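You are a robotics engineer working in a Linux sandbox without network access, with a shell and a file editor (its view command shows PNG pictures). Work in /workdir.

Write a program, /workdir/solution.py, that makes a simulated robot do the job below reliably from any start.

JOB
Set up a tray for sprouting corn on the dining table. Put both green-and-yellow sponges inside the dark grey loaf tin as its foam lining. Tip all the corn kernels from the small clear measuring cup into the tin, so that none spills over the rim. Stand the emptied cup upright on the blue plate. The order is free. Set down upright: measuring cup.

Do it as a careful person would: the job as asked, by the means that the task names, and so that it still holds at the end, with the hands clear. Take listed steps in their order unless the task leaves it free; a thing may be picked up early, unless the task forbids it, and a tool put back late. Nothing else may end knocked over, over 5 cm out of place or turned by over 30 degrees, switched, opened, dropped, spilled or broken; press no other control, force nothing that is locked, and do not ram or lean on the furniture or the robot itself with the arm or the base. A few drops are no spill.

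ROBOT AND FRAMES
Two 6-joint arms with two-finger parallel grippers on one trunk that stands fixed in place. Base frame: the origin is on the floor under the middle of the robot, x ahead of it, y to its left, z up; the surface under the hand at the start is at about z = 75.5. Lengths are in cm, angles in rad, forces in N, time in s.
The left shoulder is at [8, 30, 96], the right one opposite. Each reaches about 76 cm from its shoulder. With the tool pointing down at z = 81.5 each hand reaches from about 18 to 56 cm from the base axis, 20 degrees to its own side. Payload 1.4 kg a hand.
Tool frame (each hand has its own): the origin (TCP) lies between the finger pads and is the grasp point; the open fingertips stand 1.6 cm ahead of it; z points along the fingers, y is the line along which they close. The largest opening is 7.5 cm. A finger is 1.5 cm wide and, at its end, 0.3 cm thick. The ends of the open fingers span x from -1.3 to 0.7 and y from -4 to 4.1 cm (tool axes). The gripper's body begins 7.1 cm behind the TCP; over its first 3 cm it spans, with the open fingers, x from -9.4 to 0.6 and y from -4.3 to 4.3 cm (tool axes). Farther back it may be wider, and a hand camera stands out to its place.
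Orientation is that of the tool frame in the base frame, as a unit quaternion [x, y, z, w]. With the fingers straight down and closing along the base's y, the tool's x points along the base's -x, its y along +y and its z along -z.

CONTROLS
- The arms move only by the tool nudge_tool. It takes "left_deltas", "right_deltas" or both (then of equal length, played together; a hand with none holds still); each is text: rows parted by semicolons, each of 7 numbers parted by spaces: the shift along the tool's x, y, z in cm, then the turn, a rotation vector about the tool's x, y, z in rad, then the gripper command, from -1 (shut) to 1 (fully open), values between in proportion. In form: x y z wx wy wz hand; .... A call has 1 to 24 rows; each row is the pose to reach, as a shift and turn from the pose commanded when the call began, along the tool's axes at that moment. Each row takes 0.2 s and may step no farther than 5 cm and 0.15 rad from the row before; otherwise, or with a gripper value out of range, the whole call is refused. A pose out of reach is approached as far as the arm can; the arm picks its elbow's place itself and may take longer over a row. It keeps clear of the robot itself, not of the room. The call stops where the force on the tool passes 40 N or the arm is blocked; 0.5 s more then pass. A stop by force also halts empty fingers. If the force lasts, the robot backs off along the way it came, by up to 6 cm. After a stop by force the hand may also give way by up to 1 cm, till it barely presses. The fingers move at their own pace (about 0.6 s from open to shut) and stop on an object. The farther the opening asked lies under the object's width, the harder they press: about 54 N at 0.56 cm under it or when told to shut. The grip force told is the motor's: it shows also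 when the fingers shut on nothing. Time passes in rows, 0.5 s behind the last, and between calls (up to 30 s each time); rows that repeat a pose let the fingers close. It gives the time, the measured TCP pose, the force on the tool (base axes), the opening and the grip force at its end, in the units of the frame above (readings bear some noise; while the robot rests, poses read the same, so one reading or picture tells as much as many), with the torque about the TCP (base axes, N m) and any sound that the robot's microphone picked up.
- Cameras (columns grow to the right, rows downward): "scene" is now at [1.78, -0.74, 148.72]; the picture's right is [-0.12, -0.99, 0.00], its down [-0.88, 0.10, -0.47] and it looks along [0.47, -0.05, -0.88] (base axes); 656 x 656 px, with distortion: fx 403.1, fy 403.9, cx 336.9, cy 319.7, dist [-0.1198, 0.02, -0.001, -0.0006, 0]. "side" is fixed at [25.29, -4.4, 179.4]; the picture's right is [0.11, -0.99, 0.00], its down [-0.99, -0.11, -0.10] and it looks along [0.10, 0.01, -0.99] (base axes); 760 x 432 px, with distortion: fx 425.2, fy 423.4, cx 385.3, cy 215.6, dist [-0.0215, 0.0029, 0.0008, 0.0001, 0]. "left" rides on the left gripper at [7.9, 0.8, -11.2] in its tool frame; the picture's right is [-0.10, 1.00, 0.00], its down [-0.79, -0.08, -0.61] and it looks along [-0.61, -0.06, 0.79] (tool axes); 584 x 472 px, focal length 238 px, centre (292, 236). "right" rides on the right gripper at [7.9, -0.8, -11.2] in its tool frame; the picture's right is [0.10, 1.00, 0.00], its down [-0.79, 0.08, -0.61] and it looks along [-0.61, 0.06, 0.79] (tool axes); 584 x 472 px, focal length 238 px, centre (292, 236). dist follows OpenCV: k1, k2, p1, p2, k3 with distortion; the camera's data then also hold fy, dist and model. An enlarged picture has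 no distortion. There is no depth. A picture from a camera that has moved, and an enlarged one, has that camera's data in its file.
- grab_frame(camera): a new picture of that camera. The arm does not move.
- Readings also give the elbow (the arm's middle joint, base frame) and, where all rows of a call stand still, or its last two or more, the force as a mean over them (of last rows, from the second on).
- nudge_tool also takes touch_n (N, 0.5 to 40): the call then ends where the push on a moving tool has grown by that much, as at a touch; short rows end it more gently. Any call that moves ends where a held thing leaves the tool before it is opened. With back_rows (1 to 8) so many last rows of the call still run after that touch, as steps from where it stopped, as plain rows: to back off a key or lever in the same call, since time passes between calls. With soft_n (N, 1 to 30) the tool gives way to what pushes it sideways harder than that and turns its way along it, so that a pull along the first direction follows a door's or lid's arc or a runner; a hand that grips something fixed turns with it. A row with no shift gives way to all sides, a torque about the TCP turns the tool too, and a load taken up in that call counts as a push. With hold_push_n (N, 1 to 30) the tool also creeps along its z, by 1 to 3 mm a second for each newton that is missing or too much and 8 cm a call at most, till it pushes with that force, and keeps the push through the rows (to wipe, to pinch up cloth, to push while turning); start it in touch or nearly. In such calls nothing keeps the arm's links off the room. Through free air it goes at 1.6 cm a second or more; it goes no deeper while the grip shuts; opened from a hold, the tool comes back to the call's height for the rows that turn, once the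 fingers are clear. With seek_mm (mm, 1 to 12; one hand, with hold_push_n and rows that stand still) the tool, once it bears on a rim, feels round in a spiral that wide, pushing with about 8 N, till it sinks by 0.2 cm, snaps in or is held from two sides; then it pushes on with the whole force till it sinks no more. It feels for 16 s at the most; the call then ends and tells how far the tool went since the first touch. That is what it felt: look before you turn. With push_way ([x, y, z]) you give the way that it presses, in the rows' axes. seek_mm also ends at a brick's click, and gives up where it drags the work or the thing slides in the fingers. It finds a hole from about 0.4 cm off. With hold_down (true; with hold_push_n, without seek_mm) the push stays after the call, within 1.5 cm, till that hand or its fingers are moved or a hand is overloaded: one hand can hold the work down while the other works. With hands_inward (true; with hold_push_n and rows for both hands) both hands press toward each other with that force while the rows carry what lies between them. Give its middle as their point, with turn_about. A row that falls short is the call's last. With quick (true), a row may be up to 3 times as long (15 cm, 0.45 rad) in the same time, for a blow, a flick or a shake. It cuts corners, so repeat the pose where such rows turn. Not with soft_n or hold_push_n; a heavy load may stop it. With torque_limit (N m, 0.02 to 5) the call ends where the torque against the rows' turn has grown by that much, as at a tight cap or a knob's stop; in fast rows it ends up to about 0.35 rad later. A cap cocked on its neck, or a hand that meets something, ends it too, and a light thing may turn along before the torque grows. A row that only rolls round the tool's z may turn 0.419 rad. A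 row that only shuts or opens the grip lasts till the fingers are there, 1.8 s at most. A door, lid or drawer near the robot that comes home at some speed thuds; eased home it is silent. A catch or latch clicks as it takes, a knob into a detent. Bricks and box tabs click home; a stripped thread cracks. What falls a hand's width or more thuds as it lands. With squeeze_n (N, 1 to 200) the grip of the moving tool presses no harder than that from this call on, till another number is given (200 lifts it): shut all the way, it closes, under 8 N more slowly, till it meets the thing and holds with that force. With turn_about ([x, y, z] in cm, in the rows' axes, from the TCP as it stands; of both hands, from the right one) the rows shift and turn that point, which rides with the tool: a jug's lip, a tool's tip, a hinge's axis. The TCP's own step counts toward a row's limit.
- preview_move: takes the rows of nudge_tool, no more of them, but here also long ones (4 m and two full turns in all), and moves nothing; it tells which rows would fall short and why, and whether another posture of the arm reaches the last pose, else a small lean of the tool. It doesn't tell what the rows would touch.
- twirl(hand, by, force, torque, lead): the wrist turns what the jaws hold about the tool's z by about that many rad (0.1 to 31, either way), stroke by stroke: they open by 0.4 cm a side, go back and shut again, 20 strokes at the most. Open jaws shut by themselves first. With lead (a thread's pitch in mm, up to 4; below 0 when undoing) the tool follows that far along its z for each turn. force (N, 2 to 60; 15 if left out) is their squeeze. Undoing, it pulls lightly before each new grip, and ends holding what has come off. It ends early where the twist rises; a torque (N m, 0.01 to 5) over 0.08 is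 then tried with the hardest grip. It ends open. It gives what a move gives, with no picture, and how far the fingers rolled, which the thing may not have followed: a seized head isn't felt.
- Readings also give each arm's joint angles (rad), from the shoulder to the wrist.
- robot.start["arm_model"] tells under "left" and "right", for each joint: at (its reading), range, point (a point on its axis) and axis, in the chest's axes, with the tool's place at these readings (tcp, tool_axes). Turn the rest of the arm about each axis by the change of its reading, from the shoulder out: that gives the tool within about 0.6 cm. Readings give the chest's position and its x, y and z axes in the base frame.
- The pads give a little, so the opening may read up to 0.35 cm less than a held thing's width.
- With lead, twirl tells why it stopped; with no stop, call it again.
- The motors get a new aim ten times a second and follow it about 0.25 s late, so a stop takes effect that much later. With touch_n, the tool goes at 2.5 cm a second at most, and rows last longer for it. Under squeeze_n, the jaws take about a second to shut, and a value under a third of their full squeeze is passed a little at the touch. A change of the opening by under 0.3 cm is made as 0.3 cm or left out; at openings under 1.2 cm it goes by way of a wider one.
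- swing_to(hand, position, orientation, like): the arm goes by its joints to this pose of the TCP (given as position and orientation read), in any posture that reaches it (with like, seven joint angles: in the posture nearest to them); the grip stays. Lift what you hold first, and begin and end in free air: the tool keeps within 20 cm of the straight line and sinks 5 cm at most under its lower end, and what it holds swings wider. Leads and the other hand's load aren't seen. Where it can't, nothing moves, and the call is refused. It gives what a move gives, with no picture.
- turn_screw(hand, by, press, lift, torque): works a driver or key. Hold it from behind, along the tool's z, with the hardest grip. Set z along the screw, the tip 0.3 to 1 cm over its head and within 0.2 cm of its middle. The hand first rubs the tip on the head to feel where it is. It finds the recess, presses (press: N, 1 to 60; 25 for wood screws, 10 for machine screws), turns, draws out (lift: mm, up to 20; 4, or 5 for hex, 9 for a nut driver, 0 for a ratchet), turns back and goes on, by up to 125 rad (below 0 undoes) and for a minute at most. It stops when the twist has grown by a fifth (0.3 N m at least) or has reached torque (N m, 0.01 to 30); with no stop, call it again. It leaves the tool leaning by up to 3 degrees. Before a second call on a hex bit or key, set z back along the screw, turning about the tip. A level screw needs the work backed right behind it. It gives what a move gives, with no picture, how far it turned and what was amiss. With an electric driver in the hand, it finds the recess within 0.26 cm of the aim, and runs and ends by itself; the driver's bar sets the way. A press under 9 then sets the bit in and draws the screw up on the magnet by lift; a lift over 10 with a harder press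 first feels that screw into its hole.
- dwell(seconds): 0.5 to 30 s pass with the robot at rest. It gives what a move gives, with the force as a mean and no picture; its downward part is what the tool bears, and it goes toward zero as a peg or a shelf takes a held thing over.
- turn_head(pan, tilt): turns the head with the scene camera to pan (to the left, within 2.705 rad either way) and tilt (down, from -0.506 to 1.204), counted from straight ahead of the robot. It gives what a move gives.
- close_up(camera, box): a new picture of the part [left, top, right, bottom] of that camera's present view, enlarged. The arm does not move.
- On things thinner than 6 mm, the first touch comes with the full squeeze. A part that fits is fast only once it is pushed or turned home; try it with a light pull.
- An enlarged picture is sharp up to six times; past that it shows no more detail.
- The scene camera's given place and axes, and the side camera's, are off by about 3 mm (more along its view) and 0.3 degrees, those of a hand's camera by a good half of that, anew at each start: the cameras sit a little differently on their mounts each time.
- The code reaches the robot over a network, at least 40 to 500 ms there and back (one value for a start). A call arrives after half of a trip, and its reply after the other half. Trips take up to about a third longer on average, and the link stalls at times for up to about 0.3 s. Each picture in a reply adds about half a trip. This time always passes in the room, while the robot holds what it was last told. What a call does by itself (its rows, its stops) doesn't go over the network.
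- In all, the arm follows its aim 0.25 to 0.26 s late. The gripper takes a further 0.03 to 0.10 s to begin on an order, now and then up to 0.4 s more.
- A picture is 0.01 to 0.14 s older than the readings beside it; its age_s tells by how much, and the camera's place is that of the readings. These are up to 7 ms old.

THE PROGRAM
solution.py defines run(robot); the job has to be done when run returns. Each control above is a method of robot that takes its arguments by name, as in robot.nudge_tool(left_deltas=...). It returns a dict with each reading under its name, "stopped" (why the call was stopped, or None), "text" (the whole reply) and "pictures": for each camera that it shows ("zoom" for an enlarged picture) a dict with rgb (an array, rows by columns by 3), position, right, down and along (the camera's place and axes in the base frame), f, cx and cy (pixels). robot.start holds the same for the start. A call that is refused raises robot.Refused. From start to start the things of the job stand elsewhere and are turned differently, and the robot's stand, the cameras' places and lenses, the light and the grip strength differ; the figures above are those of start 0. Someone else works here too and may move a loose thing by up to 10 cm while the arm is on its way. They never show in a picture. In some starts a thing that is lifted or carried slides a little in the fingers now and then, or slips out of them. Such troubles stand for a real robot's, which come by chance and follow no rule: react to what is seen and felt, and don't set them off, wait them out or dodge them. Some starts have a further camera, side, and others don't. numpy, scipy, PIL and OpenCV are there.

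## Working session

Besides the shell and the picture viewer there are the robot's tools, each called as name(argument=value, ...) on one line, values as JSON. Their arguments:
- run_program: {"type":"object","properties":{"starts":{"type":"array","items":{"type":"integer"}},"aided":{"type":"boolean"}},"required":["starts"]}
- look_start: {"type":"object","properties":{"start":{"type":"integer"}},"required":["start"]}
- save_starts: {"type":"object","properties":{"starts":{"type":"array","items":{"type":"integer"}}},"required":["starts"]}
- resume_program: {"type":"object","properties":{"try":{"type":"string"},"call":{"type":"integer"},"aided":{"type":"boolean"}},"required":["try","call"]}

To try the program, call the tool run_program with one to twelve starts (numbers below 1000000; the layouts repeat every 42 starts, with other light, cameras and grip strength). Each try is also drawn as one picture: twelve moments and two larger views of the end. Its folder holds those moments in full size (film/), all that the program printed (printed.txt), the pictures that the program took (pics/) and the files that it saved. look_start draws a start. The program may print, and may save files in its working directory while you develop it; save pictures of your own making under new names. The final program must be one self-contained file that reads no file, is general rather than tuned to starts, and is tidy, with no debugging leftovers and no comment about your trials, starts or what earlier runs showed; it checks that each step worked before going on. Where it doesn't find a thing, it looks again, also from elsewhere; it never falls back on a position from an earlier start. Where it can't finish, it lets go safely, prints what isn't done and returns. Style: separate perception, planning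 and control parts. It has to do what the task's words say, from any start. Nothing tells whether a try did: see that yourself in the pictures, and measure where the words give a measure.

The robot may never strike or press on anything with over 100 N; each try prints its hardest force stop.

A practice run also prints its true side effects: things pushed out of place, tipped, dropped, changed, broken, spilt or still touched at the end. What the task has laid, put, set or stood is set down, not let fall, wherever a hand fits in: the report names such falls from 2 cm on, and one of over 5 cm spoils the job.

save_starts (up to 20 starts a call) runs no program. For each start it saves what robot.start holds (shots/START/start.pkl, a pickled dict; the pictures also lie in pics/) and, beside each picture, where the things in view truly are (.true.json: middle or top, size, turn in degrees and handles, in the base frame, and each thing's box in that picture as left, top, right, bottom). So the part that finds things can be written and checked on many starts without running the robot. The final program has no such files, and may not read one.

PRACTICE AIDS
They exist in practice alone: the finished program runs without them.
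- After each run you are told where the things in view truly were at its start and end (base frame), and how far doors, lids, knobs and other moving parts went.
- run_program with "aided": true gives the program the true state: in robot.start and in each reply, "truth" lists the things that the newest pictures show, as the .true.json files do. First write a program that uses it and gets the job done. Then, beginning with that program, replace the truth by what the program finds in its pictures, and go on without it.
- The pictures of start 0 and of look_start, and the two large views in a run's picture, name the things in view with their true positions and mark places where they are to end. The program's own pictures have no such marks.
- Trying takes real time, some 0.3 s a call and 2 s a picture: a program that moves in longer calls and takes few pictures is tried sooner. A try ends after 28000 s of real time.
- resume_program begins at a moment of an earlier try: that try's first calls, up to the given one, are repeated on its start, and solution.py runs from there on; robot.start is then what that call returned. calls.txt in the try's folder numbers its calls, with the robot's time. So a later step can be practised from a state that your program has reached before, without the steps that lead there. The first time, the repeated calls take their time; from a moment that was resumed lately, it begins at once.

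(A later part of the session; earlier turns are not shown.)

```bash
cd /workdir/dev; ls; wc -l s*.py d_*.py; cat build.sh; ls /workdir
```

```text
build.sh
d_aid.py
d_collect.py
d_drag.py
d_push.py
d_rel.py
d_sab.py
e1.py
e2.py
e3.py
e4.py
e5.py
e6.py
ed.py
ex1.py
ex2.py
exlib.py
kin.py
lg.py
mont.py
offline.py
p_geom.py
pm.py
pr.sh
replay.py
s0_head.py
s1_geom.py
s2_old.py
s2_see.py
s3_plan.py
s4_ctl.py
s5_job.py
st.sh
sv.py
t10.py
t11.py
t12.py
t13.py
t14.py
t15.py
t16.py
t16b.py
t17.py
t18.py
t19.py
t20.py
t21.py
t22.py
t23.py
t24.py
t25.py
t26.py
t27.py
t28.py
t3.py
t30.py
t31.py
t32.py
t33.py
t34.py
t35.py
t36.py
t37.py
t38.py
t39.py
t4.py
t5.py
t6.py
t7.py
t8.py
t9.py
tab.py
tab2.py
    16 s0_head.py
   325 s1_geom.py
   182 s2_old.py
   571 s2_see.py
   489 s3_plan.py
   163 s4_ctl.py
   335 s5_job.py
     6 sv.py
    87 d_aid.py
    14 d_collect.py
    60 d_drag.py
    38 d_push.py
     6 d_rel.py
    36 d_sab.py
  2328 total
#!/bin/bash
cd /workdir/dev
{ cat s0_head.py; echo; cat s1_geom.py; echo; echo; cat s2_see.py s3_plan.py s4_ctl.py s5_job.py "$@"; } > /workdir/solution.py
python3 -m py_compile /workdir/solution.py && wc -l /workdir/solution.py
__pycache__
dev
dev_bak1
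dev_bak2
pics
runs
shots
solution.py
start0
```

```bash
cd /workdir/dev; cat s0_head.py s1_geom.py
```

```text
"""Line the loaf tin with both sponges, tip the corn into it and stand the cup on the plate.

Parts: geometry (things, arm, clearances), perception (pictures to poses),
planning (poses to hand paths), control (hand paths to robot calls) and the job itself.
Lengths are in cm, angles in rad, all in the base frame unless a name says otherwise.
"""
import heapq
import itertools
from contextlib import suppress
from dataclasses import dataclass, field, replace

import cv2
import numpy as np
from scipy import ndimage
from scipy.spatial.transform import Rotation, Slerp

# ======================================================================================
# Geometry
# ======================================================================================

TABLE = 75.5
SPONGE = np.array([4.75, 3.25, 1.6])      # half sizes
TIN_RIM = np.array([12.55, 6.55])         # half sizes: outside of the rim, mouth, floor
TIN_MOUTH = np.array([11.8, 5.8])
TIN_BED = np.array([10.7, 4.8])
TIN_HEIGHT, TIN_FLOOR = 7.0, 0.5
CUP_HEIGHT, CUP_MOUTH, CUP_FOOT = 7.5, 2.6, 2.0
PLATE_RADIUS, PLATE_HEIGHT, PLATE_WELL, PLATE_FLOOR = 9.5, 2.2, 5.0, 0.6
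STAND_HEIGHT = 2.8                        # of a serving stand
BOARD = (np.array([4.0, 0.0, 87.8]), np.array([11.5, 41.5, 1.7]))   # the robot's shoulder board
OPENING = 7.5
FINGERTIP = np.array([-0.2, 0.0, 1.6])    # in the tool frame, jaws shut
HAND_CAMERA = np.array([8.1, 0.0, -11.2])

X, Y, Z = 0, 1, 2
UP = np.array([0.0, 0.0, 1.0])
deg = np.radians


def unit(v):
    v = np.asarray(v, float)
    return v / np.maximum(np.linalg.norm(v, axis=-1, keepdims=True), 1e-9)


def wrap(angle, period=2 * np.pi):
    return (angle + period / 2) % period - period / 2


def heading(angle):
    angle = np.asarray(angle, float)
    return np.stack([np.cos(angle), np.sin(angle), np.zeros_like(angle)], -1)


def rot(axis, angle):
    """Rotation matrices about the X, Y or Z axis."""
    angle = np.asarray(angle, float)
    i, j = (axis + 1) % 3, (axis + 2) % 3
    m = np.zeros(angle.shape + (3, 3))
    m[..., axis, axis] = 1.0
    m[..., i, i] = m[..., j, j] = np.cos(angle)
    m[..., j, i] = np.sin(angle)
    m[..., i, j] = -np.sin(angle)
    return m


def apply(matrix, vector):
    return np.einsum("...ij,...j->...i", matrix, vector)


def inverse(matrix):
    return np.swapaxes(matrix, -1, -2)


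def tool_axes(azimuth, pitch, lean=0.0):
    """Tool orientation: down, pitched toward `azimuth` (camera trailing), leant about that way."""
    return rot(Z, azimuth) @ rot(X, lean) @ rot(Y, np.pi - np.asarray(pitch, float))


def grid(*values):
    """All combinations of the given values, as one flat array for each."""
    return [a.ravel() for a in np.meshgrid(*values, indexing="ij")]


def box_distance(local, half):
    d = np.abs(local) - half
    return np.linalg.norm(np.maximum(d, 0), axis=-1) + np.minimum(d.max(-1), 0)


@dataclass
class Pose:
    """A frame, or a stack of frames: origin and axes (as columns)."""
    at: np.ndarray
    axes: np.ndarray = field(default_factory=lambda: np.eye(3))

    @staticmethod
    def flat(x, y, z, yaw=0.0):
        return Pose(np.stack(np.broadcast_arrays(x, y, z), -1).astype(float), rot(Z, yaw))

    @staticmethod
    def stack(poses, axis=0):
        return Pose(np.stack([p.at for p in poses], axis), np.stack([p.axes for p in poses], axis))

    @staticmethod
    def chain(parts):
        """One stack of the poses in a list of poses and stacks."""
        return Pose(np.concatenate([p.at.reshape(-1, 3) for p in parts]),
                    np.concatenate([p.axes.reshape(-1, 3, 3) for p in parts]))

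    @property
    def yaw(self):
        return np.arctan2(self.axes[..., 1, 0], self.axes[..., 0, 0])

    def __getitem__(self, index):
        return Pose(self.at[index], self.axes[index])

    def __len__(self):
        return len(self.at)

    def __bool__(self):
        return True

    def __matmul__(self, other):
        return Pose(self.at + apply(self.axes, other.at), self.axes @ other.axes)

    def inv(self):
        return Pose(-apply(inverse(self.axes), self.at), inverse(self.axes))

    def moved(self, shift):
        at = self.at + shift
        return Pose(at, np.broadcast_to(self.axes, at.shape + (3,)))

    def outer(self, points):
        """Points (M, 3) of this frame in the outer frame: (..., M, 3)."""
        return self.at[..., None, :] + points @ inverse(self.axes)

    def inner(self, points):
        return (points - self.at) @ self.axes


def levelled(pose, z=None):
    return Pose.flat(pose.at[0], pose.at[1], pose.at[2] if z is None else z, pose.yaw)


def lies_flat(sponge):
    return abs(sponge.axes[2, 2]) > 0.9


def half_height(axes):
    """How high a sponge's middle is above its lowest corner."""
    return np.abs(axes[..., 2, :]) @ SPONGE


def hand_hull(opening):
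    """Spheres (x, y, z, radius) in the tool frame that cover fingers, gripper and camera."""
    outline = ([(0.45, z) for z in (1.45, 0.5, -0.5, -1.5, -2.5, -3.5, -4.6, -5.8)]
               + [(-0.9, 1.45), (-2.4, 0.1), (-3.9, -1.3), (-5.4, -2.5), (-7.3, -3.7), (-9.2, -5.9)]
               + [(x, -4.6) for x in (-1.0, -2.6, -4.2, -5.9, -7.6, -9.2)])
    hull = [(x, side * (opening / 2 + 0.15 + 0.37 * min(1.45 - z, 6.1)), z, 0.15)
            for x, z in outline for side in (-1, 1)]
    hull += [(x, y, -7.0, 1.0) for x in (-0.4, -8.4) for y in (-3.4, -1.7, 0.0, 1.7, 3.4)]
    hull += [(-4.4, y, -7.0, 1.0) for y in (-3.4, 3.4)]
    hull += [(-4.4, 0.0, z, 3.1) for z in (-9.0, -12.5, -16.5)]
    hull += [(x, 0.0, -11.1, 0.9) for x in (0.0, 1.6, 3.2, 4.8, 6.4)] + [(*HAND_CAMERA, 1.9)]
    hull = np.array(hull)
    hull[:, 3] += 0.03 * np.maximum(np.linalg.norm(hull[:, :3], axis=1) - 5.0, 0.0)
    return hull


def sighted_hull():
    """The open hand, and the camera's line of sight to its fingers."""
    line = np.linspace(HAND_CAMERA, np.zeros(3), 20)[3:-4]
    return np.concatenate([hand_hull(OPENING), np.c_[line, np.full(len(line), -0.3)]])


def sponge_hull():
    x, y, z = grid([-1, 0, 1], [-1, 1], [-1, 1])
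    return np.c_[np.stack([x, y, z], -1) * (SPONGE - 0.6), np.full(len(x), 0.6)]


def cup_hull():
    """Spheres in the cup's frame, whose origin is the middle of its foot."""
    angle, height = grid(np.arange(8) * np.pi / 4, [0.3, 2.6, 4.9, CUP_HEIGHT - 0.3])
    radius = CUP_FOOT + (CUP_MOUTH - CUP_FOOT) * height / CUP_HEIGHT - 0.3
    return np.c_[heading(angle) * radius[:, None] + height[:, None] * UP, np.full(len(angle), 0.4)]


def carried(hull, held):
    """The hull of a held thing in the tool frame."""
    return np.c_[held.outer(hull[:, :3]), hull[:, 3]]


class Chain:
    """Closed-form kinematics of one arm: base yaw, three pitch joints, wrist yaw and roll."""
    OFFSET, UPPER, FORE, WRIST = 2.0, 26.4, (-6.0, 24.5), 7.4
    SLACK = 0.35              # kept short of full stretch, where the joints race
    TCP = np.array([4.4, 0.0, 16.63])

    def __init__(self, side, model, chest):
        self.sign = -1.0 if side == "left" else 1.0
        self.root = np.array([model["point"][0][0], model["point"][0][1], 0.0]) + chest
        self.limits = np.array(model["range"], float)

    def joints(self, tool, spare=0.0):
        """Joint angles (elbow up) and the room left: rad to a limit, or a fifth of the cm to full stretch less `spare`."""
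        w = tool.at - tool.axes @ self.TCP - self.root
        yaw = np.arctan2(w[..., 1], w[..., 0])
        local = rot(Z, -yaw) @ tool.axes
        pitch = np.arctan2(local[..., 0, 2], local[..., 2, 2]) % (2 * np.pi)
        swing = -np.arcsin(np.clip(local[..., 1, 2], -1, 1))
        roll = np.arctan2(local[..., 1, 0], local[..., 1, 1])
        r = np.hypot(w[..., 0], w[..., 1]) - self.OFFSET - self.WRIST * np.sin(pitch)
        z = w[..., 2] - self.WRIST * np.cos(pitch)
        fore, crook = np.hypot(*self.FORE), np.arctan2(*self.FORE)
        span = np.hypot(r, z)
        used = np.minimum(span, self.UPPER + fore - self.SLACK)
        bend = np.arccos(np.clip((used ** 2 - self.UPPER ** 2 - fore ** 2) / (2 * self.UPPER * fore), -1, 1))
        shoulder = np.arctan2(r, z) - np.arctan2(fore * np.sin(bend), self.UPPER + fore * np.cos(bend))
        elbow = bend - crook
        q = np.stack([self.sign * yaw, shoulder, 0 * yaw, elbow, wrap(pitch - shoulder - elbow),
                      np.pi / 2 + self.sign * swing, self.sign * roll], -1)
        room = np.delete(np.minimum(q - self.limits[:, 0], self.limits[:, 1] - q), 2, -1).min(-1)
        room = np.minimum(room, 1.3 - np.abs(swing))
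        return q, np.minimum(room, (self.UPPER + fore - spare - span) / 5.0)

    def attainable(self, tools):
        """The joint angles that come nearest to the tool poses."""
        return np.clip(self.joints(tools)[0], *(self.limits * 0.99).T)

    def _links(self, q):
        base = rot(Z, self.sign * q[..., 0])
        pitches = np.cumsum(q[..., [1, 3, 4]], -1)
        upper, fore, wrist = (base @ rot(Y, pitches[..., k]) for k in range(3))
        elbow = self.root + base @ [self.OFFSET, 0, 0] + upper @ [0, 0, self.UPPER]
        return elbow, Pose(elbow + fore @ [self.FORE[0], 0, self.FORE[1]], wrist)

    def tool(self, q):
        q = np.asarray(q, float)
        _, wrist = self._links(q)
        axes = wrist.axes @ rot(X, self.sign * (q[..., 5] - np.pi / 2)) @ rot(Z, self.sign * q[..., 6])
        return Pose(wrist.at + wrist.axes @ [0, 0, self.WRIST] + axes @ self.TCP, axes)

    def arm_hull(self, q):
        """Centres and radii of spheres on the forearm, the wrist and its motor."""
        elbow, wrist = self._links(q)
        motor = wrist.outer(np.array([[0, 0, 0], [-3.5, 0, self.WRIST], [-7.0, 0, self.WRIST]]))
        fore = np.stack([wrist.at + share * (elbow - wrist.at) for share in (0.3, 0.6)], -2)
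        return np.concatenate([motor, fore], -2), np.array([4.8, 3.6, 3.8, 4.0, 4.0])

    def body(self, q, opening):
        """Centres and radii of spheres that cover the whole arm, as a camera sees it."""
        elbow, wrist = self._links(q)
        links = np.concatenate([np.linspace(self.root, elbow, 8), np.linspace(elbow, wrist.at, 8), self.arm_hull(q)[0]])
        hand = hand_hull(opening)
        return np.r_[links, self.tool(q).outer(hand[:, :3])], np.r_[np.full(len(links), 5.0), hand[:, 3] + 1.2]


class Field:
    """Values on a regular grid in the base frame, read at the nearest cell."""

    def __init__(self, values, corner, cell=1.0):
        self.values, self.corner, self.cell = values, np.asarray(corner, float), cell

    def __call__(self, points):
        index = np.rint((points[..., :self.values.ndim] - self.corner) / self.cell).astype(int)
        return self.values[tuple(np.moveaxis(np.clip(index, 0, np.array(self.values.shape) - 1), -1, 0))]


@dataclass
class World:
    """What is on the table. Tin, plate and cup have their origin on the table, a sponge in its middle."""
    tin: Pose = None
    plate: Pose = None
    cup: Pose = None
    sponges: tuple = ()
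    corn: bool = True         # whether corn shows in the cup
    clutter: Field = None     # distance to everything else that stands on the table
    top: Field = None         # distance inward from the table's edge

    def missing(self):
        named = {"the tin": self.tin, "the plate": self.plate, "the cup": self.cup}
        return [name for name, pose in named.items() if pose is None] + ["a sponge"] * (2 - len(self.sponges))

    def without(self, sponge):
        return replace(self, sponges=tuple(s for s in self.sponges if s is not sponge))

    def with_tin(self, tin):
        """The world after the tin has been moved, with what is in it."""
        shift = tin @ self.tin.inv()
        return replace(self, tin=tin, sponges=tuple(shift @ s if self.in_tin(s) else s for s in self.sponges))

    def in_tin(self, sponge):
        middle = self.tin.inner(sponge.at)
        return bool((np.abs(middle[:2]) < TIN_MOUTH).all())

    def on_plate(self, thing):
        return bool(np.linalg.norm((thing.at - self.plate.at)[:2]) < PLATE_WELL)

    def tin_distance(self, points):
        local = self.tin.inner(points)
        height = local[..., 2]
        share = np.clip(height / TIN_HEIGHT, 0, 1)[..., None]
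        out = box_distance(local[..., :2], TIN_BED + (TIN_MOUTH - TIN_BED) * share - 0.8) - 0.8
        wall = box_distance(np.stack([out - 0.38, height], -1), [0.38, TIN_HEIGHT])
        return np.where(out < 0, np.minimum(wall, height - TIN_FLOOR), wall)

    def plate_distance(self, points):
        radius = np.linalg.norm(points[..., :2] - self.plate.at[:2], axis=-1)
        top = np.interp(radius, [PLATE_WELL, PLATE_WELL + 1.5, PLATE_RADIUS], [PLATE_FLOOR, 1.7, PLATE_HEIGHT])
        return box_distance(np.stack([radius, points[..., 2] - TABLE - top + 9], -1), [PLATE_RADIUS, 9])

    def things_distance(self, points):
        """Signed distance of points to the things on the table."""
        found = [np.full(points.shape[:-1], 50.0)]
        if self.tin is not None:
            found.append(self.tin_distance(points))
        if self.plate is not None:
            found.append(self.plate_distance(points))
        if self.cup is not None:
            local = self.cup.inner(points)
            radial = np.stack([np.hypot(local[..., 0], local[..., 1]), local[..., 2] - CUP_HEIGHT / 2], -1)
            found.append(box_distance(radial, [CUP_MOUTH + 0.4, CUP_HEIGHT / 2 + 0.4]))
        found += [box_distance(s.inner(points), SPONGE) for s in self.sponges]
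        if self.clutter is not None:
            found.append(self.clutter(points))
        return np.minimum.reduce(found)

    def sponge_gap(self, sponges):
        """Clearance from the things of a further sponge at each of the given poses."""
        hull = sponge_hull()
        return (self.things_distance(sponges.outer(hull[:, :3])) - hull[:, 3]).min(-1)

    def gap(self, centres, radii):
        """Least clearance of each set of spheres (..., M, 3) from table, things and board."""
        gaps = centres[..., 2] - radii - TABLE
        low = gaps < 17.0
        points = centres[low]
        distance = np.minimum(self.things_distance(points), box_distance(points - BOARD[0], BOARD[1]) - 1.0)
        gaps[low] = np.minimum(gaps[low], distance - np.broadcast_to(radii, gaps.shape)[low])
        return gaps.min(-1)
```

```bash
cd /workdir/dev; cat s2_see.py
```

```text
# ======================================================================================
# Perception
# ======================================================================================

def rounded_outline(half, radius, z):
    """Points round a level rectangle with rounded corners."""
    points = []
    for k, corner in enumerate(((1, 1), (-1, 1), (-1, -1), (1, -1))):
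        centre = np.r_[np.multiply(corner, np.subtract(half[:2], radius)), z]
        points.append(centre + radius * heading((k + np.linspace(0, 1, 5)) * np.pi / 2))
    sides = [np.linspace(arc[-1], after[0], 12)[1:-1] for arc, after in zip(points, points[1:] + points[:1])]
    return np.concatenate(points + sides)


def circle(radius, z):
    return radius * heading(np.arange(40) * np.pi / 20) + z * UP


def solid(*outlines):
    return np.concatenate(outlines)


def block(xs, ys, zs):
    return np.stack(grid(xs, ys, zs), -1).astype(float)


def grown(mask, cells):
    """A mask grown by so many cells, or shrunk where that is below zero."""
    disc = cv2.getStructuringElement(cv2.MORPH_ELLIPSE, (2 * abs(cells) + 1,) * 2)
    return (cv2.dilate if cells > 0 else cv2.erode)(mask.astype(np.uint8), disc).astype(bool)


def patches(mask, least):
    """The connected parts of a mask that have at least so many cells."""
    labels, count = ndimage.label(mask)
    return [labels == k for k in range(1, count + 1) if (labels == k).sum() >= least]


def filled(mask):
    """The convex hull of a mask."""
    hull = np.zeros(mask.shape, np.uint8)
    if mask.any():
        cv2.fillConvexPoly(hull, cv2.convexHull(np.argwhere(mask)[:, ::-1].astype(np.int32)), 1)
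    return hull.astype(bool)


SPONGE_PAD = solid(rounded_outline(SPONGE - 0.05, 0.8, 1.1), rounded_outline(SPONGE - 0.15, 0.8, SPONGE[2]))
SPONGE_FOAM = solid(rounded_outline(SPONGE - 0.05, 0.8, 1.1), rounded_outline(SPONGE, 0.8, 0.9),
                    rounded_outline(SPONGE, 0.8, -1.3), rounded_outline(SPONGE - 0.25, 0.8, -SPONGE[2]))
SPONGE_BODY = solid(SPONGE_PAD, SPONGE_FOAM)
TIN_OPENING = rounded_outline(TIN_MOUTH, 1.3, TIN_HEIGHT)
TIN_EDGE = rounded_outline(TIN_RIM - 0.05, 2.0, TIN_HEIGHT - 0.45)
TIN_BODY = solid(rounded_outline(TIN_RIM - 0.1, 2.0, TIN_HEIGHT - 0.1), TIN_EDGE, rounded_outline(TIN_BED + 0.1, 1.4, 0.1))
CUP_BODY = solid(circle(CUP_MOUTH - 0.1, CUP_HEIGHT), circle(CUP_FOOT, 0.0))
PLATE_BODY = solid(circle(PLATE_RADIUS, PLATE_HEIGHT - 0.1), circle(PLATE_RADIUS - 0.1, PLATE_HEIGHT - 0.4),
                   circle(PLATE_WELL + 0.7, 0.0))

# A thing's look: convex solids in its own frame, each with the colour cue that steps up at its outline.
SPONGE_LOOKS = [((SPONGE_PAD, "green"), (SPONGE_BODY, "foam")),
                ((SPONGE_FOAM * [1, 1, -1], "yellow"), (SPONGE_BODY * [1, 1, -1], "foam"))]
TIN_LOOK = ((TIN_BODY, "grey"),)
NEAR_TIN_LOOK = TIN_LOOK + ((TIN_OPENING, "any"), (TIN_EDGE, "any"))
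CUP_LOOK = ((CUP_BODY, "grey"),)
NEAR_CUP_LOOK = ((CUP_BODY, "any"),)
HELD_CUP_LOOK = NEAR_CUP_LOOK + ((circle(CUP_MOUTH - 0.1, CUP_HEIGHT), "any"), (circle(CUP_FOOT - 0.15, 0.3), "any"))
PLATE_LOOK = ((PLATE_BODY, "cool"),)

# How a sponge may rest, and how much better than the flat stance each has to fit.
SPONGE_TILTS = [(np.eye(3), 0.0), (rot(X, np.pi / 2), 0.04), (rot(Y, np.pi / 2), 0.04),
                (rot(Y, deg(25)), 0.1), (rot(Y, deg(50)), 0.1), (rot(X, deg(35)), 0.1)]

SCATTER = np.random.default_rng(0).normal(size=(2000, 6)) * [1.3, 1.3, 0.8, 0.5, 0.5, 1.0]
PLAN = np.stack(np.meshgrid(np.arange(10.0, 111.0), np.arange(-85.0, 86.0), [TABLE], indexing="ij"), -1)[:, :, 0]


class View:
    """A picture without lens distortion and colour cast, with its camera's place and its colour cues."""

    def __init__(self, picture, gains=(1.0, 1.0, 1.0)):
        self.frame = Pose(np.asarray(picture["position"], float),
                          np.stack([picture["right"], picture["down"], picture["along"]], 1).astype(float))
        self.focal = np.array([picture["f"], picture.get("fy") or picture["f"]], float)
        self.centre = np.array([picture["cx"], picture["cy"]], float) - 0.5
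        rgb = np.asarray(picture["rgb"], np.uint8)
        if picture.get("dist") is not None:
            lens = np.array([[self.focal[0], 0, self.centre[0]], [0, self.focal[1], self.centre[1]], [0, 0, 1]])
            rgb = cv2.undistort(rgb, lens, np.asarray(picture["dist"], float))
        self.rgb = (cv2.GaussianBlur(rgb.astype(np.float32), (0, 0), 0.8) + 3.0) * np.float32(gains)
        self.shape = rgb.shape[:2]
        self.hidden = np.zeros(self.shape, bool)
        r, g, b = np.moveaxis(np.log(self.rgb), -1, 0)
        self.light, self.red, self.blue, self.foam = (r + g + b) / 3, r - g, b - r, 2 * g - r - b
        green, foam = np.clip((g - np.maximum(r, b) + 0.05) / 0.3, 0, 1), np.clip((self.foam - 0.05) / 0.45, 0, 1)
        self.cues = {"green": green, "foam": foam, "yellow": np.minimum(foam, 1.0 - green),
                     "cool": self.blue / 0.6,
                     "grey": -np.abs(self.blue - 0.1) / 0.5,
                     "any": np.stack([self.light / 0.6, self.blue / 0.5, self.foam / 0.5], -1)}

    def gains_for(self, grey_points):
        """Colour gains that make the given points grey."""
        colours = self.sample(self.rgb, grey_points[self.sees(grey_points)])
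        return 1.0 / np.median(colours / colours.mean(-1, keepdims=True), 0) if len(colours) else np.ones(3)

    def hide_gripper(self, tool, opening):
        """Mark the pixels of a hand camera that its own hand covers."""
        parts = [block([-9.4, 0.7], [-4.8, 4.8], [-8.6, -5.8]), block([-4.4, -1.4], [-3.0, 3.0], [-12.0, -8.0])]
        for side in (-1, 1):
            parts.append(solid(block([-1.0, 0.6], side * (opening / 2 + np.array([0.0, 0.3])), [1.7]),
                               block([-9.4, 0.6], side * (opening / 2 + np.array([0.2, 2.7])), [-7.0, -4.5])))
        self.hidden |= grown(np.logical_or.reduce([self.silhouette(tool.outer(part)) for part in parts]), 3)

    def hide_spheres(self, centres, radii):
        mask = np.zeros(self.shape, np.uint8)
        for pixel, depth, radius in zip(self.project(centres), self.depth(centres), radii):
            if depth > 2 * radius:
                cv2.circle(mask, tuple(int(u) for u in pixel), int(radius * self.focal[0] / depth), 1, -1)
        self.hidden |= mask.astype(bool)

    def project(self, points):
        local = self.frame.inner(points)
        return local[..., :2] / np.maximum(local[..., 2:], 0.5) * self.focal + self.centre

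    def depth(self, points):
        return self.frame.inner(points)[..., 2]

    def sees(self, points):
        pixels = self.project(points)
        return ((pixels >= 0) & (pixels <= np.array(self.shape[::-1]) - 1)).all(-1) & (self.depth(points) > 1.0)

    @staticmethod
    def at_pixels(image, pixels, outside=np.nan):
        flat = pixels.reshape(-1, 2).astype(np.float32)
        padded = np.resize(flat, (len(flat) // 512 + 1, 512, 2))
        values = cv2.remap(image.astype(np.float32, copy=False), padded, None, cv2.INTER_LINEAR,
                           borderMode=cv2.BORDER_CONSTANT, borderValue=(outside,) * 3)
        return values.reshape((-1,) + image.shape[2:])[:len(flat)].reshape(pixels.shape[:-1] + image.shape[2:])

    def sample(self, image, points):
        return self.at_pixels(image, self.project(points), 0.0)

    def lifted(self, pose, height):
        """A pose moved toward the camera, so that it lies higher but shows in the same place."""
        ray = self.frame.at - pose.at
        return pose.moved(height * ray / ray[2])

    def from_above(self, mask, height):
        """The cells of the table's plan whose point at this height lies in a mask."""
        return self.sample(mask & ~self.hidden, PLAN + height * UP) > 0.5

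    def silhouette(self, points):
        mask = np.zeros(self.shape, np.uint8)
        points = points[self.depth(points) > 0.5]
        if len(points):
            cv2.fillConvexPoly(mask, cv2.convexHull((self.project(points) * 8).astype(np.int32)), 1, shift=3)
        return mask.astype(bool)

    def outline(self, pose, model, count=80):
        """Points of a convex model along its outline in the picture, and their outward pixel normals."""
        model = model[self.depth(pose.outer(model)) > 1.0]
        if len(model) < 3:
            return np.zeros((0, 3)), np.zeros((0, 2))
        pixels = self.project(pose.outer(model))
        ring = cv2.convexHull(pixels.astype(np.float32), returnPoints=False)[:, 0]
        ring = np.r_[ring, ring[0]]
        run = np.r_[0, np.cumsum(np.linalg.norm(np.diff(model[ring], axis=0), axis=1))]
        stops = (np.arange(count) + 0.5) / count * run[-1]
        points = np.stack([np.interp(stops, run, values) for values in model[ring].T], -1)
        edges = np.diff(pixels[ring], axis=0)[np.searchsorted(run, stops) - 1]
        return points, unit(edges[:, ::-1] * [1, -1])


@dataclass
class Fit:
    pose: Pose
    support: float = 0.0      # the share of the outline in sight that the picture bears out
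    in_sight: float = 0.0     # the share of the outline that is in sight

    @property
    def quality(self):
        return self.support * np.sqrt(self.in_sight)


class Fitter:
    """Fits a thing's outlines to a view. Its six values are a shift and a turn about the origin of `frame`."""

    def __init__(self, view, look, hidden=False):
        self.view = view
        shown = np.where(view.hidden | hidden, np.nan, 1.0).astype(np.float32)[..., None]
        self.parts = [(model, shown * np.atleast_3d(view.cues[cue])) for model, cue in look]

    def step(self, cue, pixels, offsets):
        """How much a cue rises from outside to inside; of several channels, how much they change."""
        change = self.view.at_pixels(cue, pixels - offsets) - self.view.at_pixels(cue, pixels + offsets)
        return change[..., 0] if change.shape[-1] == 1 else np.tanh(1.3 * np.linalg.norm(change, axis=-1))

    def contrast(self, poses, around, width):
        """How well each pose's outlines, taken as they are at the pose `around`, part inside from outside."""
        total = np.zeros(len(poses))
        for model, cue in self.parts:
            points, normals = self.view.outline(around, model, 40)
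            offsets = normals * (width * self.view.focal[0] / self.view.depth(around.outer(points)))[:, None]
            steps = self.step(cue, self.view.project(poses.outer(points)), offsets)
            total += np.nan_to_num(np.clip(steps, -0.5, 1.0), nan=0.3).sum(-1)
        return total / (40 * len(self.parts))

    def edges(self, pose, reach):
        """Outline points in sight, their normals, the edge pixels found within `reach` cm, and the edges' strength."""
        found = []
        for model, cue in self.parts:
            points, normals = self.view.outline(pose, model)
            pixels = self.view.project(pose.outer(points))
            spans = np.maximum(reach * self.view.focal[0] / self.view.depth(pose.outer(points)), 2.5)
            shares = np.linspace(-1, 1, 25)
            probes = pixels[:, None] + (spans[:, None] * shares)[..., None] * normals[:, None]
            steps = sum(self.step(cue, probes, offset * normals[:, None]) for offset in (1.0, 2.5)) / 2
            best = (np.nan_to_num(steps) * (1 - 0.3 * shares ** 2)).argmax(1)
            rows = np.flatnonzero(np.isfinite(steps[:, 8:17]).all(1))
            found.append((points[rows], normals[rows], probes[rows, best[rows]], np.nan_to_num(steps[rows, best[rows]])))
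        return [np.concatenate(values) for values in zip(*found)]

    def refine(self, place, values):
        """From the given values on, draw the outlines onto the edges near them. `place` turns values into poses."""
        for reach in (0.7, 0.45, 0.3, 0.3):
            points, normals, pixels, strength = self.edges(place(values), reach)
            if len(points) < 6:
                return Fit(place(values)), values
            noise = np.hypot(1.0, 0.07 * self.view.focal[0] / self.view.depth(place(values).outer(points)))
            for _ in range(3):
                poses = place(values + 0.01 * np.r_[np.zeros((1, 6)), np.eye(6)])
                misses = ((self.view.project(poses.outer(points)) - pixels) * normals).sum(-1) / noise
                slopes = (misses[1:] - misses[0]) / 0.01
                weights = 0.15 * np.clip(strength / 0.4, 0, 1) ** 2 / (1 + (misses[0] * 0.2 / reach) ** 2) ** 2
                values = values - np.linalg.solve((slopes * weights) @ slopes.T + np.eye(6), slopes @ (weights * misses[0]) + values)
        support = ((strength > 0.2) & (np.abs(misses[0]) < 1.5)).mean()
        return Fit(place(values), support, len(points) / (80 * len(self.parts))), values

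    def fit(self, guess, spread, frame=None, starts=1):
        """The best pose near a guess; `spread` tells how far each of the six values is likely to be off."""
        frame = Pose(guess.at) if frame is None else frame

        def place(values):
            change = values * spread
            return frame @ Pose(change[..., :3], Rotation.from_rotvec(change[..., 3:]).as_matrix()) @ frame.inv() @ guess

        def scores(tried, around, width):
            return self.contrast(place(tried), place(around), width) - 0.008 * (tried ** 2).sum(1)

        scatter = SCATTER * (np.asarray(spread) > 0)
        coarse, fits = scores(scatter, np.zeros(6), 0.7), []
        for _ in range(starts):
            values = scatter[coarse.argmax()]
            coarse[np.linalg.norm(scatter - values, axis=1) < 1.3] = -np.inf
            nearby = values + 0.3 * scatter[:500]
            fits.append(self.refine(place, nearby[scores(nearby, values, 0.3).argmax()]))
        fits.append(self.refine(place, np.zeros(6)))
        return max(fits, key=lambda item: item[0].support * item[0].in_sight ** 0.25 - 0.01 * item[1] @ item[1])[0]

    def search(self, cells, stances):
        """Fits to each patch of plan cells, best first. `stances` are the thing's poses over a cell."""
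        fits = []
        for patch in patches(cells, 4):
            spots = PLAN[patch]
            scores = np.array([self.contrast(stance.moved(spots), stance.moved(spots.mean(0)), 0.9) for stance in stances])
            k, spot = np.unravel_index(scores.argmax(), scores.shape)
            if scores[k, spot] > 0.35:
                fits.append(self.fit(stances[k].moved(spots[spot]), [0.6, 0.6, 0, 0, 0, 0.1]))
        return sorted(fits, key=lambda fit: -fit.quality)

    def follow(self, near, known, turns, spread, frame=None):
        """The pose of the fit `near` or, if that is poor, of a clearly better one where the thing was moved to; or None."""
        x, y, turn = grid(np.arange(-9, 10, 4.5), np.arange(-9, 10, 4.5), turns)
        guesses = Pose.flat(known.at[0] + x, known.at[1] + y, known.at[2], known.yaw + turn)[np.hypot(x, y) < 11.0]
        far = [self.fit(guesses[k], spread, frame) for k in range(len(guesses))] if near.support < 0.75 else []
        fit = best_fit([fit for fit in far if fit.support > max(near.support + 0.1, 0.65)] or [near], 0.25)
< truncated lines 275-305 >
...uette(tin.outer(TIN_OPENING)), -1)
    return walls & (view.foam < 0.3)


def foam_cells(view, height, hidden=False):
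    return grown(view.from_above((view.foam > 0.5) & (view.red < 0.4) & ~np.asarray(hidden), height), 2)


def find_sponge(view, world, region, hidden):
    """The pose of a further sponge that shows best over a region of the plan, or None. Its z axis faces the camera."""
    fitters, found = [Fitter(view, look, hidden) for look in SPONGE_LOOKS], [(0.4, None)]
    for tilt, toll in SPONGE_TILTS:
        height, leaning = half_height(tilt), np.abs(tilt[2]).max() < 0.99
        cells = foam_cells(view, height, hidden) & region
        if found[-1][0] > 0.85 - toll or not cells.any():
            break
        stances = turned(np.arange(24 if toll else 12) * np.pi / 12, height, tilt)
        stances = [s for s in stances if s.moved(PLAN[cells].mean(0)).inner(view.frame.at)[2] > -5.0]
        for fitter in fitters:
            for fit in fitter.search(cells, stances):
                inside = world.tin is not None and world.in_tin(fit.pose)
                if inside or leaning:
                    fit = fitter.fit(view.lifted(fit.pose, TIN_FLOOR * inside), [0.5, 0.5, 0.3, 0.12, 0.12, 0.1])
                if inside or not leaning or not lies_flat(fit.pose) and world.sponge_gap(fit.pose) < 1.5:
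                    found.append((fit.quality - toll, fit.pose))
        found.sort(key=lambda item: item[0])
    return found[-1][1]


def with_sponges(world, view, region):
    """The world with the sponges that it lacks and that show over a region of the plan."""
    hidden = np.zeros(view.shape, bool) if world.tin is None else tin_walls(view, world.tin)
    while len(world.sponges) < 2:
        for sponge in world.sponges:
            hidden |= grown(view.silhouette(sponge.outer(SPONGE_BODY)), 1)
        sponge = find_sponge(view, world, region, hidden)
        if sponge is None or any(np.linalg.norm(sponge.at - other.at) < 3.0 for other in world.sponges):
            break
        world = replace(world, sponges=world.sponges + (sponge,))
    return world


def cup_candidates(view, tin, plate):
    """Poses of things that look like the upright cup, on the table or on the plate, best first."""
    hidden = np.zeros(view.shape, bool) if tin is None else view.silhouette(tin.outer(TIN_BODY))
    cells = view.from_above((view.cues["grey"] > -1.2) & (view.foam < 0.45) & ~grown(hidden, 2), CUP_HEIGHT / 2)
    fits = Fitter(view, CUP_LOOK).search(grown(grown(cells, -1), 1), turned([0.0]))
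    cups = [fit.pose for fit in fits if fit.quality > 0.55]
    return [view.lifted(cup, PLATE_FLOOR) if plate is not None and World(plate=plate).on_plate(cup) else cup for cup in cups]


def corn_area(view, cup):
    """How many square cm of corn show in the cup on the blue plate."""
    inside = view.silhouette(cup.outer(solid(circle(CUP_FOOT, 0.2), circle(CUP_FOOT, 2.5))))
    return (inside & (view.blue < -0.15)).sum() * (view.depth(cup.at) / view.focal[0]) ** 2


def find_top(view, things):
    """The plan cells of the table's top: all that lies between the things and the smooth wood round them."""
    slope = np.hypot(*np.gradient(cv2.GaussianBlur(view.light, (0, 0), 1.2)))
    rough, light = view.sample(cv2.blur(slope, (5, 5)), PLAN), view.sample(view.light, PLAN)
    near = grown(things, 8) & ~grown(things, 3)
    wood = view.from_above(view.blue < -0.5, 0.0) & (np.abs(light - np.median(light[near])) < 0.5)
    wood &= rough < 2.5 * np.quantile(rough[near], 0.3)
    parts = [patch for patch in patches(grown(wood, -1), 30) if (patch & near).any() or patch.sum() > 250]
    return filled(np.logical_or.reduce([things] + [grown(patch, 2) for patch in parts]))


def find_clutter(view, known, top):
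    """How high other things stand on each plan cell: a pale wooden stand, and what is narrow and not brown."""
    plain = np.median(view.sample(view.light, PLAN[top]))
    wood = (view.light > plain + 0.7) & (view.foam > 0.0) & (view.blue < -0.3) & (view.red < 0.4) & ~known
    heights = np.zeros(top.shape)
    stands = patches(grown(grown(view.from_above(wood, STAND_HEIGHT) & grown(top, -3), -3), 3), 200)
    if stands:
        centre, radius = cv2.minEnclosingCircle(PLAN[max(stands, key=np.sum)][:, :2].astype(np.float32))
        heights[np.linalg.norm(PLAN[..., :2] - centre, axis=-1) < radius] = STAND_HEIGHT
    cloth = grown(grown((view.red > 0.6) & (view.light > plain + 0.6), -1), 6)
    unknown = known | cloth | view.hidden | ~view.silhouette(PLAN[grown(top, -3) & ~grown(top, -5)])
    width = int(9.0 * view.focal[0] / np.median(view.depth(PLAN[top])))
    odd = cv2.morphologyEx(np.where(unknown, 2.0, view.blue), cv2.MORPH_TOPHAT, np.ones((width, width))) > 0.25
    odd &= (view.blue > -0.75) & (view.foam < 0.08)
    if heights.any():
        stand = view.silhouette(PLAN[grown(heights > 0, -1)] + STAND_HEIGHT * UP)
        odd |= stand & ((view.light < plain + 0.5) | (view.blue > np.median(view.blue[stand]) + 0.25))
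    odd = np.logical_or.reduce([odd & ~unknown] + [filled(patch) for patch in patches(grown(grown(odd & ~unknown, -1), 3), 80)])
    levels = heights[..., None] + np.arange(0.5, 10.0)
    tall = np.cumprod(view.sample(odd, PLAN[:, :, None] + levels[..., None] * UP) > 0.5, -1).sum(-1)
    return np.minimum(heights + np.where(tall > 3, tall, 0), 10.0)


def map_table(view, world):
    """The world with its fields of the table's top and of the clutter on it."""
    bodies = [(world.tin, TIN_BODY), (world.plate, PLATE_BODY), (world.cup, CUP_BODY)] + [(s, SPONGE_BODY) for s in world.sponges]
    known = grown(np.logical_or.reduce([view.silhouette(pose.outer(body)) for pose, body in bodies if pose is not None]), 3)
    top = find_top(view, world.things_distance(PLAN + UP) < 1.0)
    solids = find_clutter(view, known, top)[..., None] > np.arange(20.0)
    solids[0, 0, 0] = True
    return replace(world, top=Field(ndimage.distance_transform_edt(top), PLAN[0, 0, :2]),
                   clutter=Field(ndimage.distance_transform_edt(~solids) - 0.3, PLAN[0, 0]))


@dataclass
class Sighting:
    """A thing as a hand camera shows it. The hand is not quite where it is read, so the thing seems shifted and tilted."""
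    known: Pose
    seen: Pose
    tool: Pose

    @property
    def tilt(self):
        return Rotation.from_rotvec(np.cross(UP, self.seen.axes @ self.known.axes.T @ UP)).as_matrix()

    @property
    def upright(self):
        """The thing's pose without the seeming tilt."""
        return Pose(self.tool.at + (self.seen.at - self.tool.at) @ self.tilt, self.tilt.T @ self.seen.axes)

    @property
    def moved(self):
        turn = Rotation.from_matrix(self.upright.axes @ self.known.axes.T).magnitude()
        return np.linalg.norm((self.upright.at - self.known.at)[:2]) > 4.0 or turn > deg(18)

    def seen_from(self, tool):
        """How the thing is to seem once the hand has gone on to another pose."""
        return Pose(tool.at + self.tilt @ (self.upright.at - tool.at), self.seen.axes)

    def corrected(self, tools):
        """The readings at which the hand truly has the poses that were planned for the known thing."""
        goals = self.upright @ self.known.inv() @ tools
        return Pose(goals.at, self.tilt @ goals.axes)


class Eyes:
    """Takes the pictures: surveys with the head camera, and looks from close by with the hand cameras."""
    HAND_ERROR = np.array([1.4, 1.4, 0.8, 0.05, 0.05, 0.1])
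    ROUND = np.array([1, 1, 1, 1, 1, 0])
    ON_TABLE = np.array([1, 1, 0, 0, 0, 1])
    PINCHED = np.array([0.0, 0.0, 0.45])      # how much farther along the fingers a pinched sponge seems to be
    SPONGE_SLIP = np.array([0.7, 0.0, 0.5, 0.0, 0.1, 0.0])
    CUP_SLIP = np.array([0.6, 0.15, 0.6, 0.03, 0.1, 0.03])

    def __init__(self, robot, arms):
        self.robot, self.arms = robot, arms
        self.head = robot.start["head pan, tilt"]
        greys = {"scene": block(np.arange(4, 14), np.arange(-18, 19, 2), [BOARD[0][2] + BOARD[1][2]])}
        greys.update({arm.side: arm.tool.outer(block([0.5], np.arange(-2, 2.1, 0.25), np.arange(-8.4, -6.7, 0.2))) for arm in arms})
        self.gains = {camera: View(self.grab(camera)).gains_for(points) for camera, points in greys.items()}

    def grab(self, camera):
        return self.robot.grab_frame(camera=camera)["pictures"][camera]

    def head_view(self, picture=None):
        view = View(picture or self.grab("scene"), self.gains["scene"])
        view.hidden |= view.silhouette(block(*np.stack([BOARD[0] - BOARD[1], BOARD[0] + BOARD[1]], -1)))
        for arm in self.arms:
            view.hide_spheres(*arm.chain.body(arm.q, arm.opening))
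        return view

    def close_view(self, view, point, size=210):
        corner = np.clip(view.project(point) - size / 2, 0, np.array(view.shape[::-1]) - size).astype(int)
        reply = self.robot.close_up(camera="scene", box=[*corner.tolist(), *(corner + size).tolist()])
        return self.head_view(reply["pictures"]["zoom"])

    def hand_view(self, arm):
        view = View(self.grab(arm.side), self.gains[arm.side])
        view.hide_gripper(arm.tool, arm.opening)
        return view

    # ---- from afar ----

    def add_missing(self, world, view):
        """The world with the things that it lacks and a head view shows."""
        tin, plate, cup, corn = world.tin or find_tin(view), world.plate or find_plate(view), world.cup, world.corn
        for candidate in cup_candidates(view, tin, plate)[:3] if cup is None else ():
            close = self.close_view(view, candidate.at + CUP_HEIGHT / 2 * UP)
            fit = Fitter(close, NEAR_CUP_LOOK).fit(candidate, [0.3, 0.3, 0, 0, 0, 0])
            if fit.quality > (0.5 if plate and World(plate=plate).on_plate(fit.pose) else 0.76):
                cup, corn = fit.pose, corn_area(close, fit.pose) > 0.1
                break
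        world = replace(world, tin=tin, plate=plate, cup=cup, corn=corn)
        for cells in sorted(patches(foam_cells(view, SPONGE[2]), 25), key=np.sum, reverse=True)[:3]:
            if len(world.sponges) < 2:
                world = with_sponges(world, self.close_view(view, PLAN[cells].mean(0) + 2.0 * UP, 150), grown(cells, 2))
        return world

    def survey(self, lining):
        """All things on the table. Where some are not found, the head looks from other angles too.

        `lining` are the poses in the tin's frame of sponges that lie under the corn.
        """
        view = self.head_view()
        tin = find_tin(view)
        world = self.add_missing(World(tin, sponges=tuple(tin @ sponge for sponge in lining if tin)), view)
        pan, tilt = self.head
        if world.missing():
            for turn, nod in ((0.4, -0.3), (-0.4, -0.3)):
                if world.missing():
                    self.robot.turn_head(pan=pan + turn, tilt=tilt + nod)
                    world = self.add_missing(world, self.head_view())
            self.robot.turn_head(pan=pan, tilt=tilt)
        return map_table(view, world) if world.tin is not None else world

    def sponges_round(self, arm, world):
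        """The world with the sponges in a hand camera's sight, placed by their position relative to the tin."""
        view = self.hand_view(arm)
        fit = Fitter(view, TIN_LOOK).fit(world.tin, self.HAND_ERROR, Pose(arm.tool.at))
        if fit.support < 0.5:
            return world
        view.frame = world.tin @ fit.pose.inv() @ view.frame
        return with_sponges(world, view, world.top(PLAN) > 0)

    # ---- from close by ----

    def sight(self, arm, looks, known, last, spread):
        """A sighting of a thing near where it is known or was last seen to be, or None."""
        view = self.hand_view(arm)
        guess, spread = (known, spread) if last is None else (last.seen_from(arm.tool), 0.45 * spread)
        fit = best_fit([Fitter(view, look).fit(guess, spread, Pose(arm.tool.at), 5) for look in looks], 0.3)
        return Sighting(known, fit.pose, arm.tool) if fit and fit.support > 0.55 else None

    def sponge(self, arm, known, last=None):
        facing = [1, 1, np.sign(known.inner(arm.tool.outer(HAND_CAMERA[None])[0])[2])]
        looks = [[(model * facing, cue) for model, cue in look] for look in SPONGE_LOOKS]
        return self.sight(arm, looks, known, last, self.HAND_ERROR)

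    def cup(self, arm, known, last=None):
        return self.sight(arm, [NEAR_CUP_LOOK], known, last, self.HAND_ERROR * self.ROUND)

    def past_load(self, arm, load, look, known, last, turns, spread):
        """A sighting of a large thing past the points of what the hand holds, also where it has been moved; or None.

        Where the hand camera does not show it, the head camera tells whether it has stayed in place.
        """
        view, frame = self.hand_view(arm), Pose(arm.tool.at)
        fitter = Fitter(view, look, grown(view.silhouette(arm.tool.outer(load)), 8))
        guess, doubt = (known, spread) if last is None else (last.seen_from(arm.tool), 0.45 * spread)
        seen = fitter.follow(fitter.fit(guess, doubt, frame, 5), known, turns, spread, frame)
        if seen is not None:
            return Sighting(known, seen, arm.tool)
        fitter, spread = Fitter(self.head_view(), look), spread * self.ON_TABLE
        seen = fitter.follow(fitter.fit(known, spread), known, turns, spread)
        sighting = seen and Sighting(known, seen, arm.tool)
        return sighting if sighting and (sighting.moved or last is None) else last

    def tin(self, arm, load, known, last=None):
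        return self.past_load(arm, load, NEAR_TIN_LOOK, known, last, [-0.25, 0.0, 0.25], self.HAND_ERROR)

    def plate(self, arm, load, known, last=None):
        return self.past_load(arm, load, PLATE_LOOK, known, last, [0.0], self.HAND_ERROR * self.ROUND)

    def held_sponge(self, arm, held):
        """The pose in the hand of a held sponge, or None. Only the strip between the fingers keeps its shape."""
        view, guess = self.hand_view(arm), arm.tool @ held.moved(self.PINCHED)
        aside = ~view.silhouette(guess.outer(block([-7, 8], [-1.3, 1.3], [-4, 3])))
        fit = best_fit([Fitter(view, look, aside).fit(guess, self.SPONGE_SLIP, arm.tool, 3) for look in SPONGE_LOOKS], 0.2)
        return fit and (arm.tool.inv() @ fit.pose).moved(-self.PINCHED)

    def sponge_in_hand(self, arm, held):
        view = self.hand_view(arm)
        return view.cues["foam"][view.silhouette((arm.tool @ held).outer(SPONGE_BODY)) & ~view.hidden].mean() > 0.7

    def held_cup(self, arm, held):
        """The pose in the hand of the held cup: the given one, unless another fits the picture clearly better."""
        fitter = Fitter(self.hand_view(arm), HELD_CUP_LOOK)
        kept, slid = (fitter.fit(arm.tool @ held, share * self.CUP_SLIP, arm.tool, 8) for share in (0.25, 1.0))
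        return arm.tool.inv() @ slid.pose if slid.support > max(kept.support + 0.25, 0.76) else held
```

```bash
cd /workdir/dev; sed -n 268,310p s2_see.py
```

```text
    def follow(self, near, known, turns, spread, frame=None):
        """The pose of the fit `near` or, if that is poor, of a clearly better one where the thing was moved to; or None."""
        x, y, turn = grid(np.arange(-9, 10, 4.5), np.arange(-9, 10, 4.5), turns)
        guesses = Pose.flat(known.at[0] + x, known.at[1] + y, known.at[2], known.yaw + turn)[np.hypot(x, y) < 11.0]
        far = [self.fit(guesses[k], spread, frame) for k in range(len(guesses))] if near.support < 0.75 else []
        fit = best_fit([fit for fit in far if fit.support > max(near.support + 0.1, 0.65)] or [near], 0.25)
        return fit.pose if fit and fit.support > 0.6 else None


def turned(yaws, height=0.0, tilt=np.eye(3)):
    return [Pose(height * UP, rot(Z, yaw) @ tilt) for yaw in yaws]


def best_fit(fits, least):
    return max((fit for fit in fits if fit.quality > least), key=lambda fit: fit.quality, default=None)


def core(cells):
    """The middle part of the wide patches among plan cells, whatever lies within them."""
    return grown(ndimage.binary_fill_holes(cells), -3)


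def find_plate(view):
    cells = core(view.from_above(view.blue > 0.25, PLATE_HEIGHT))
    fit = best_fit(Fitter(view, PLATE_LOOK).search(cells, turned([0.0])), 0.6)
    return fit and fit.pose


def find_tin(view):
    cells = core(view.from_above((view.blue > -0.5) & (view.blue < 0.35) | (view.foam > 0.5), TIN_HEIGHT - 1.0))
    fit = best_fit(Fitter(view, TIN_LOOK).search(cells, turned(np.arange(24) * np.pi / 24)), 0.68)
    return fit and fit.pose


def tin_walls(view, tin):
    """Pixels where the tin's rim or outside may hide a sponge."""
    walls = view.silhouette(tin.outer(TIN_BODY)) & ~grown(view.silhouette(tin.outer(TIN_OPENING)), -1)
    return walls & (view.foam < 0.3)


def foam_cells(view, height, hidden=False):
    return grown(view.from_above((view.foam > 0.5) & (view.red < 0.4) & ~np.asarray(hidden), height), 2)
```

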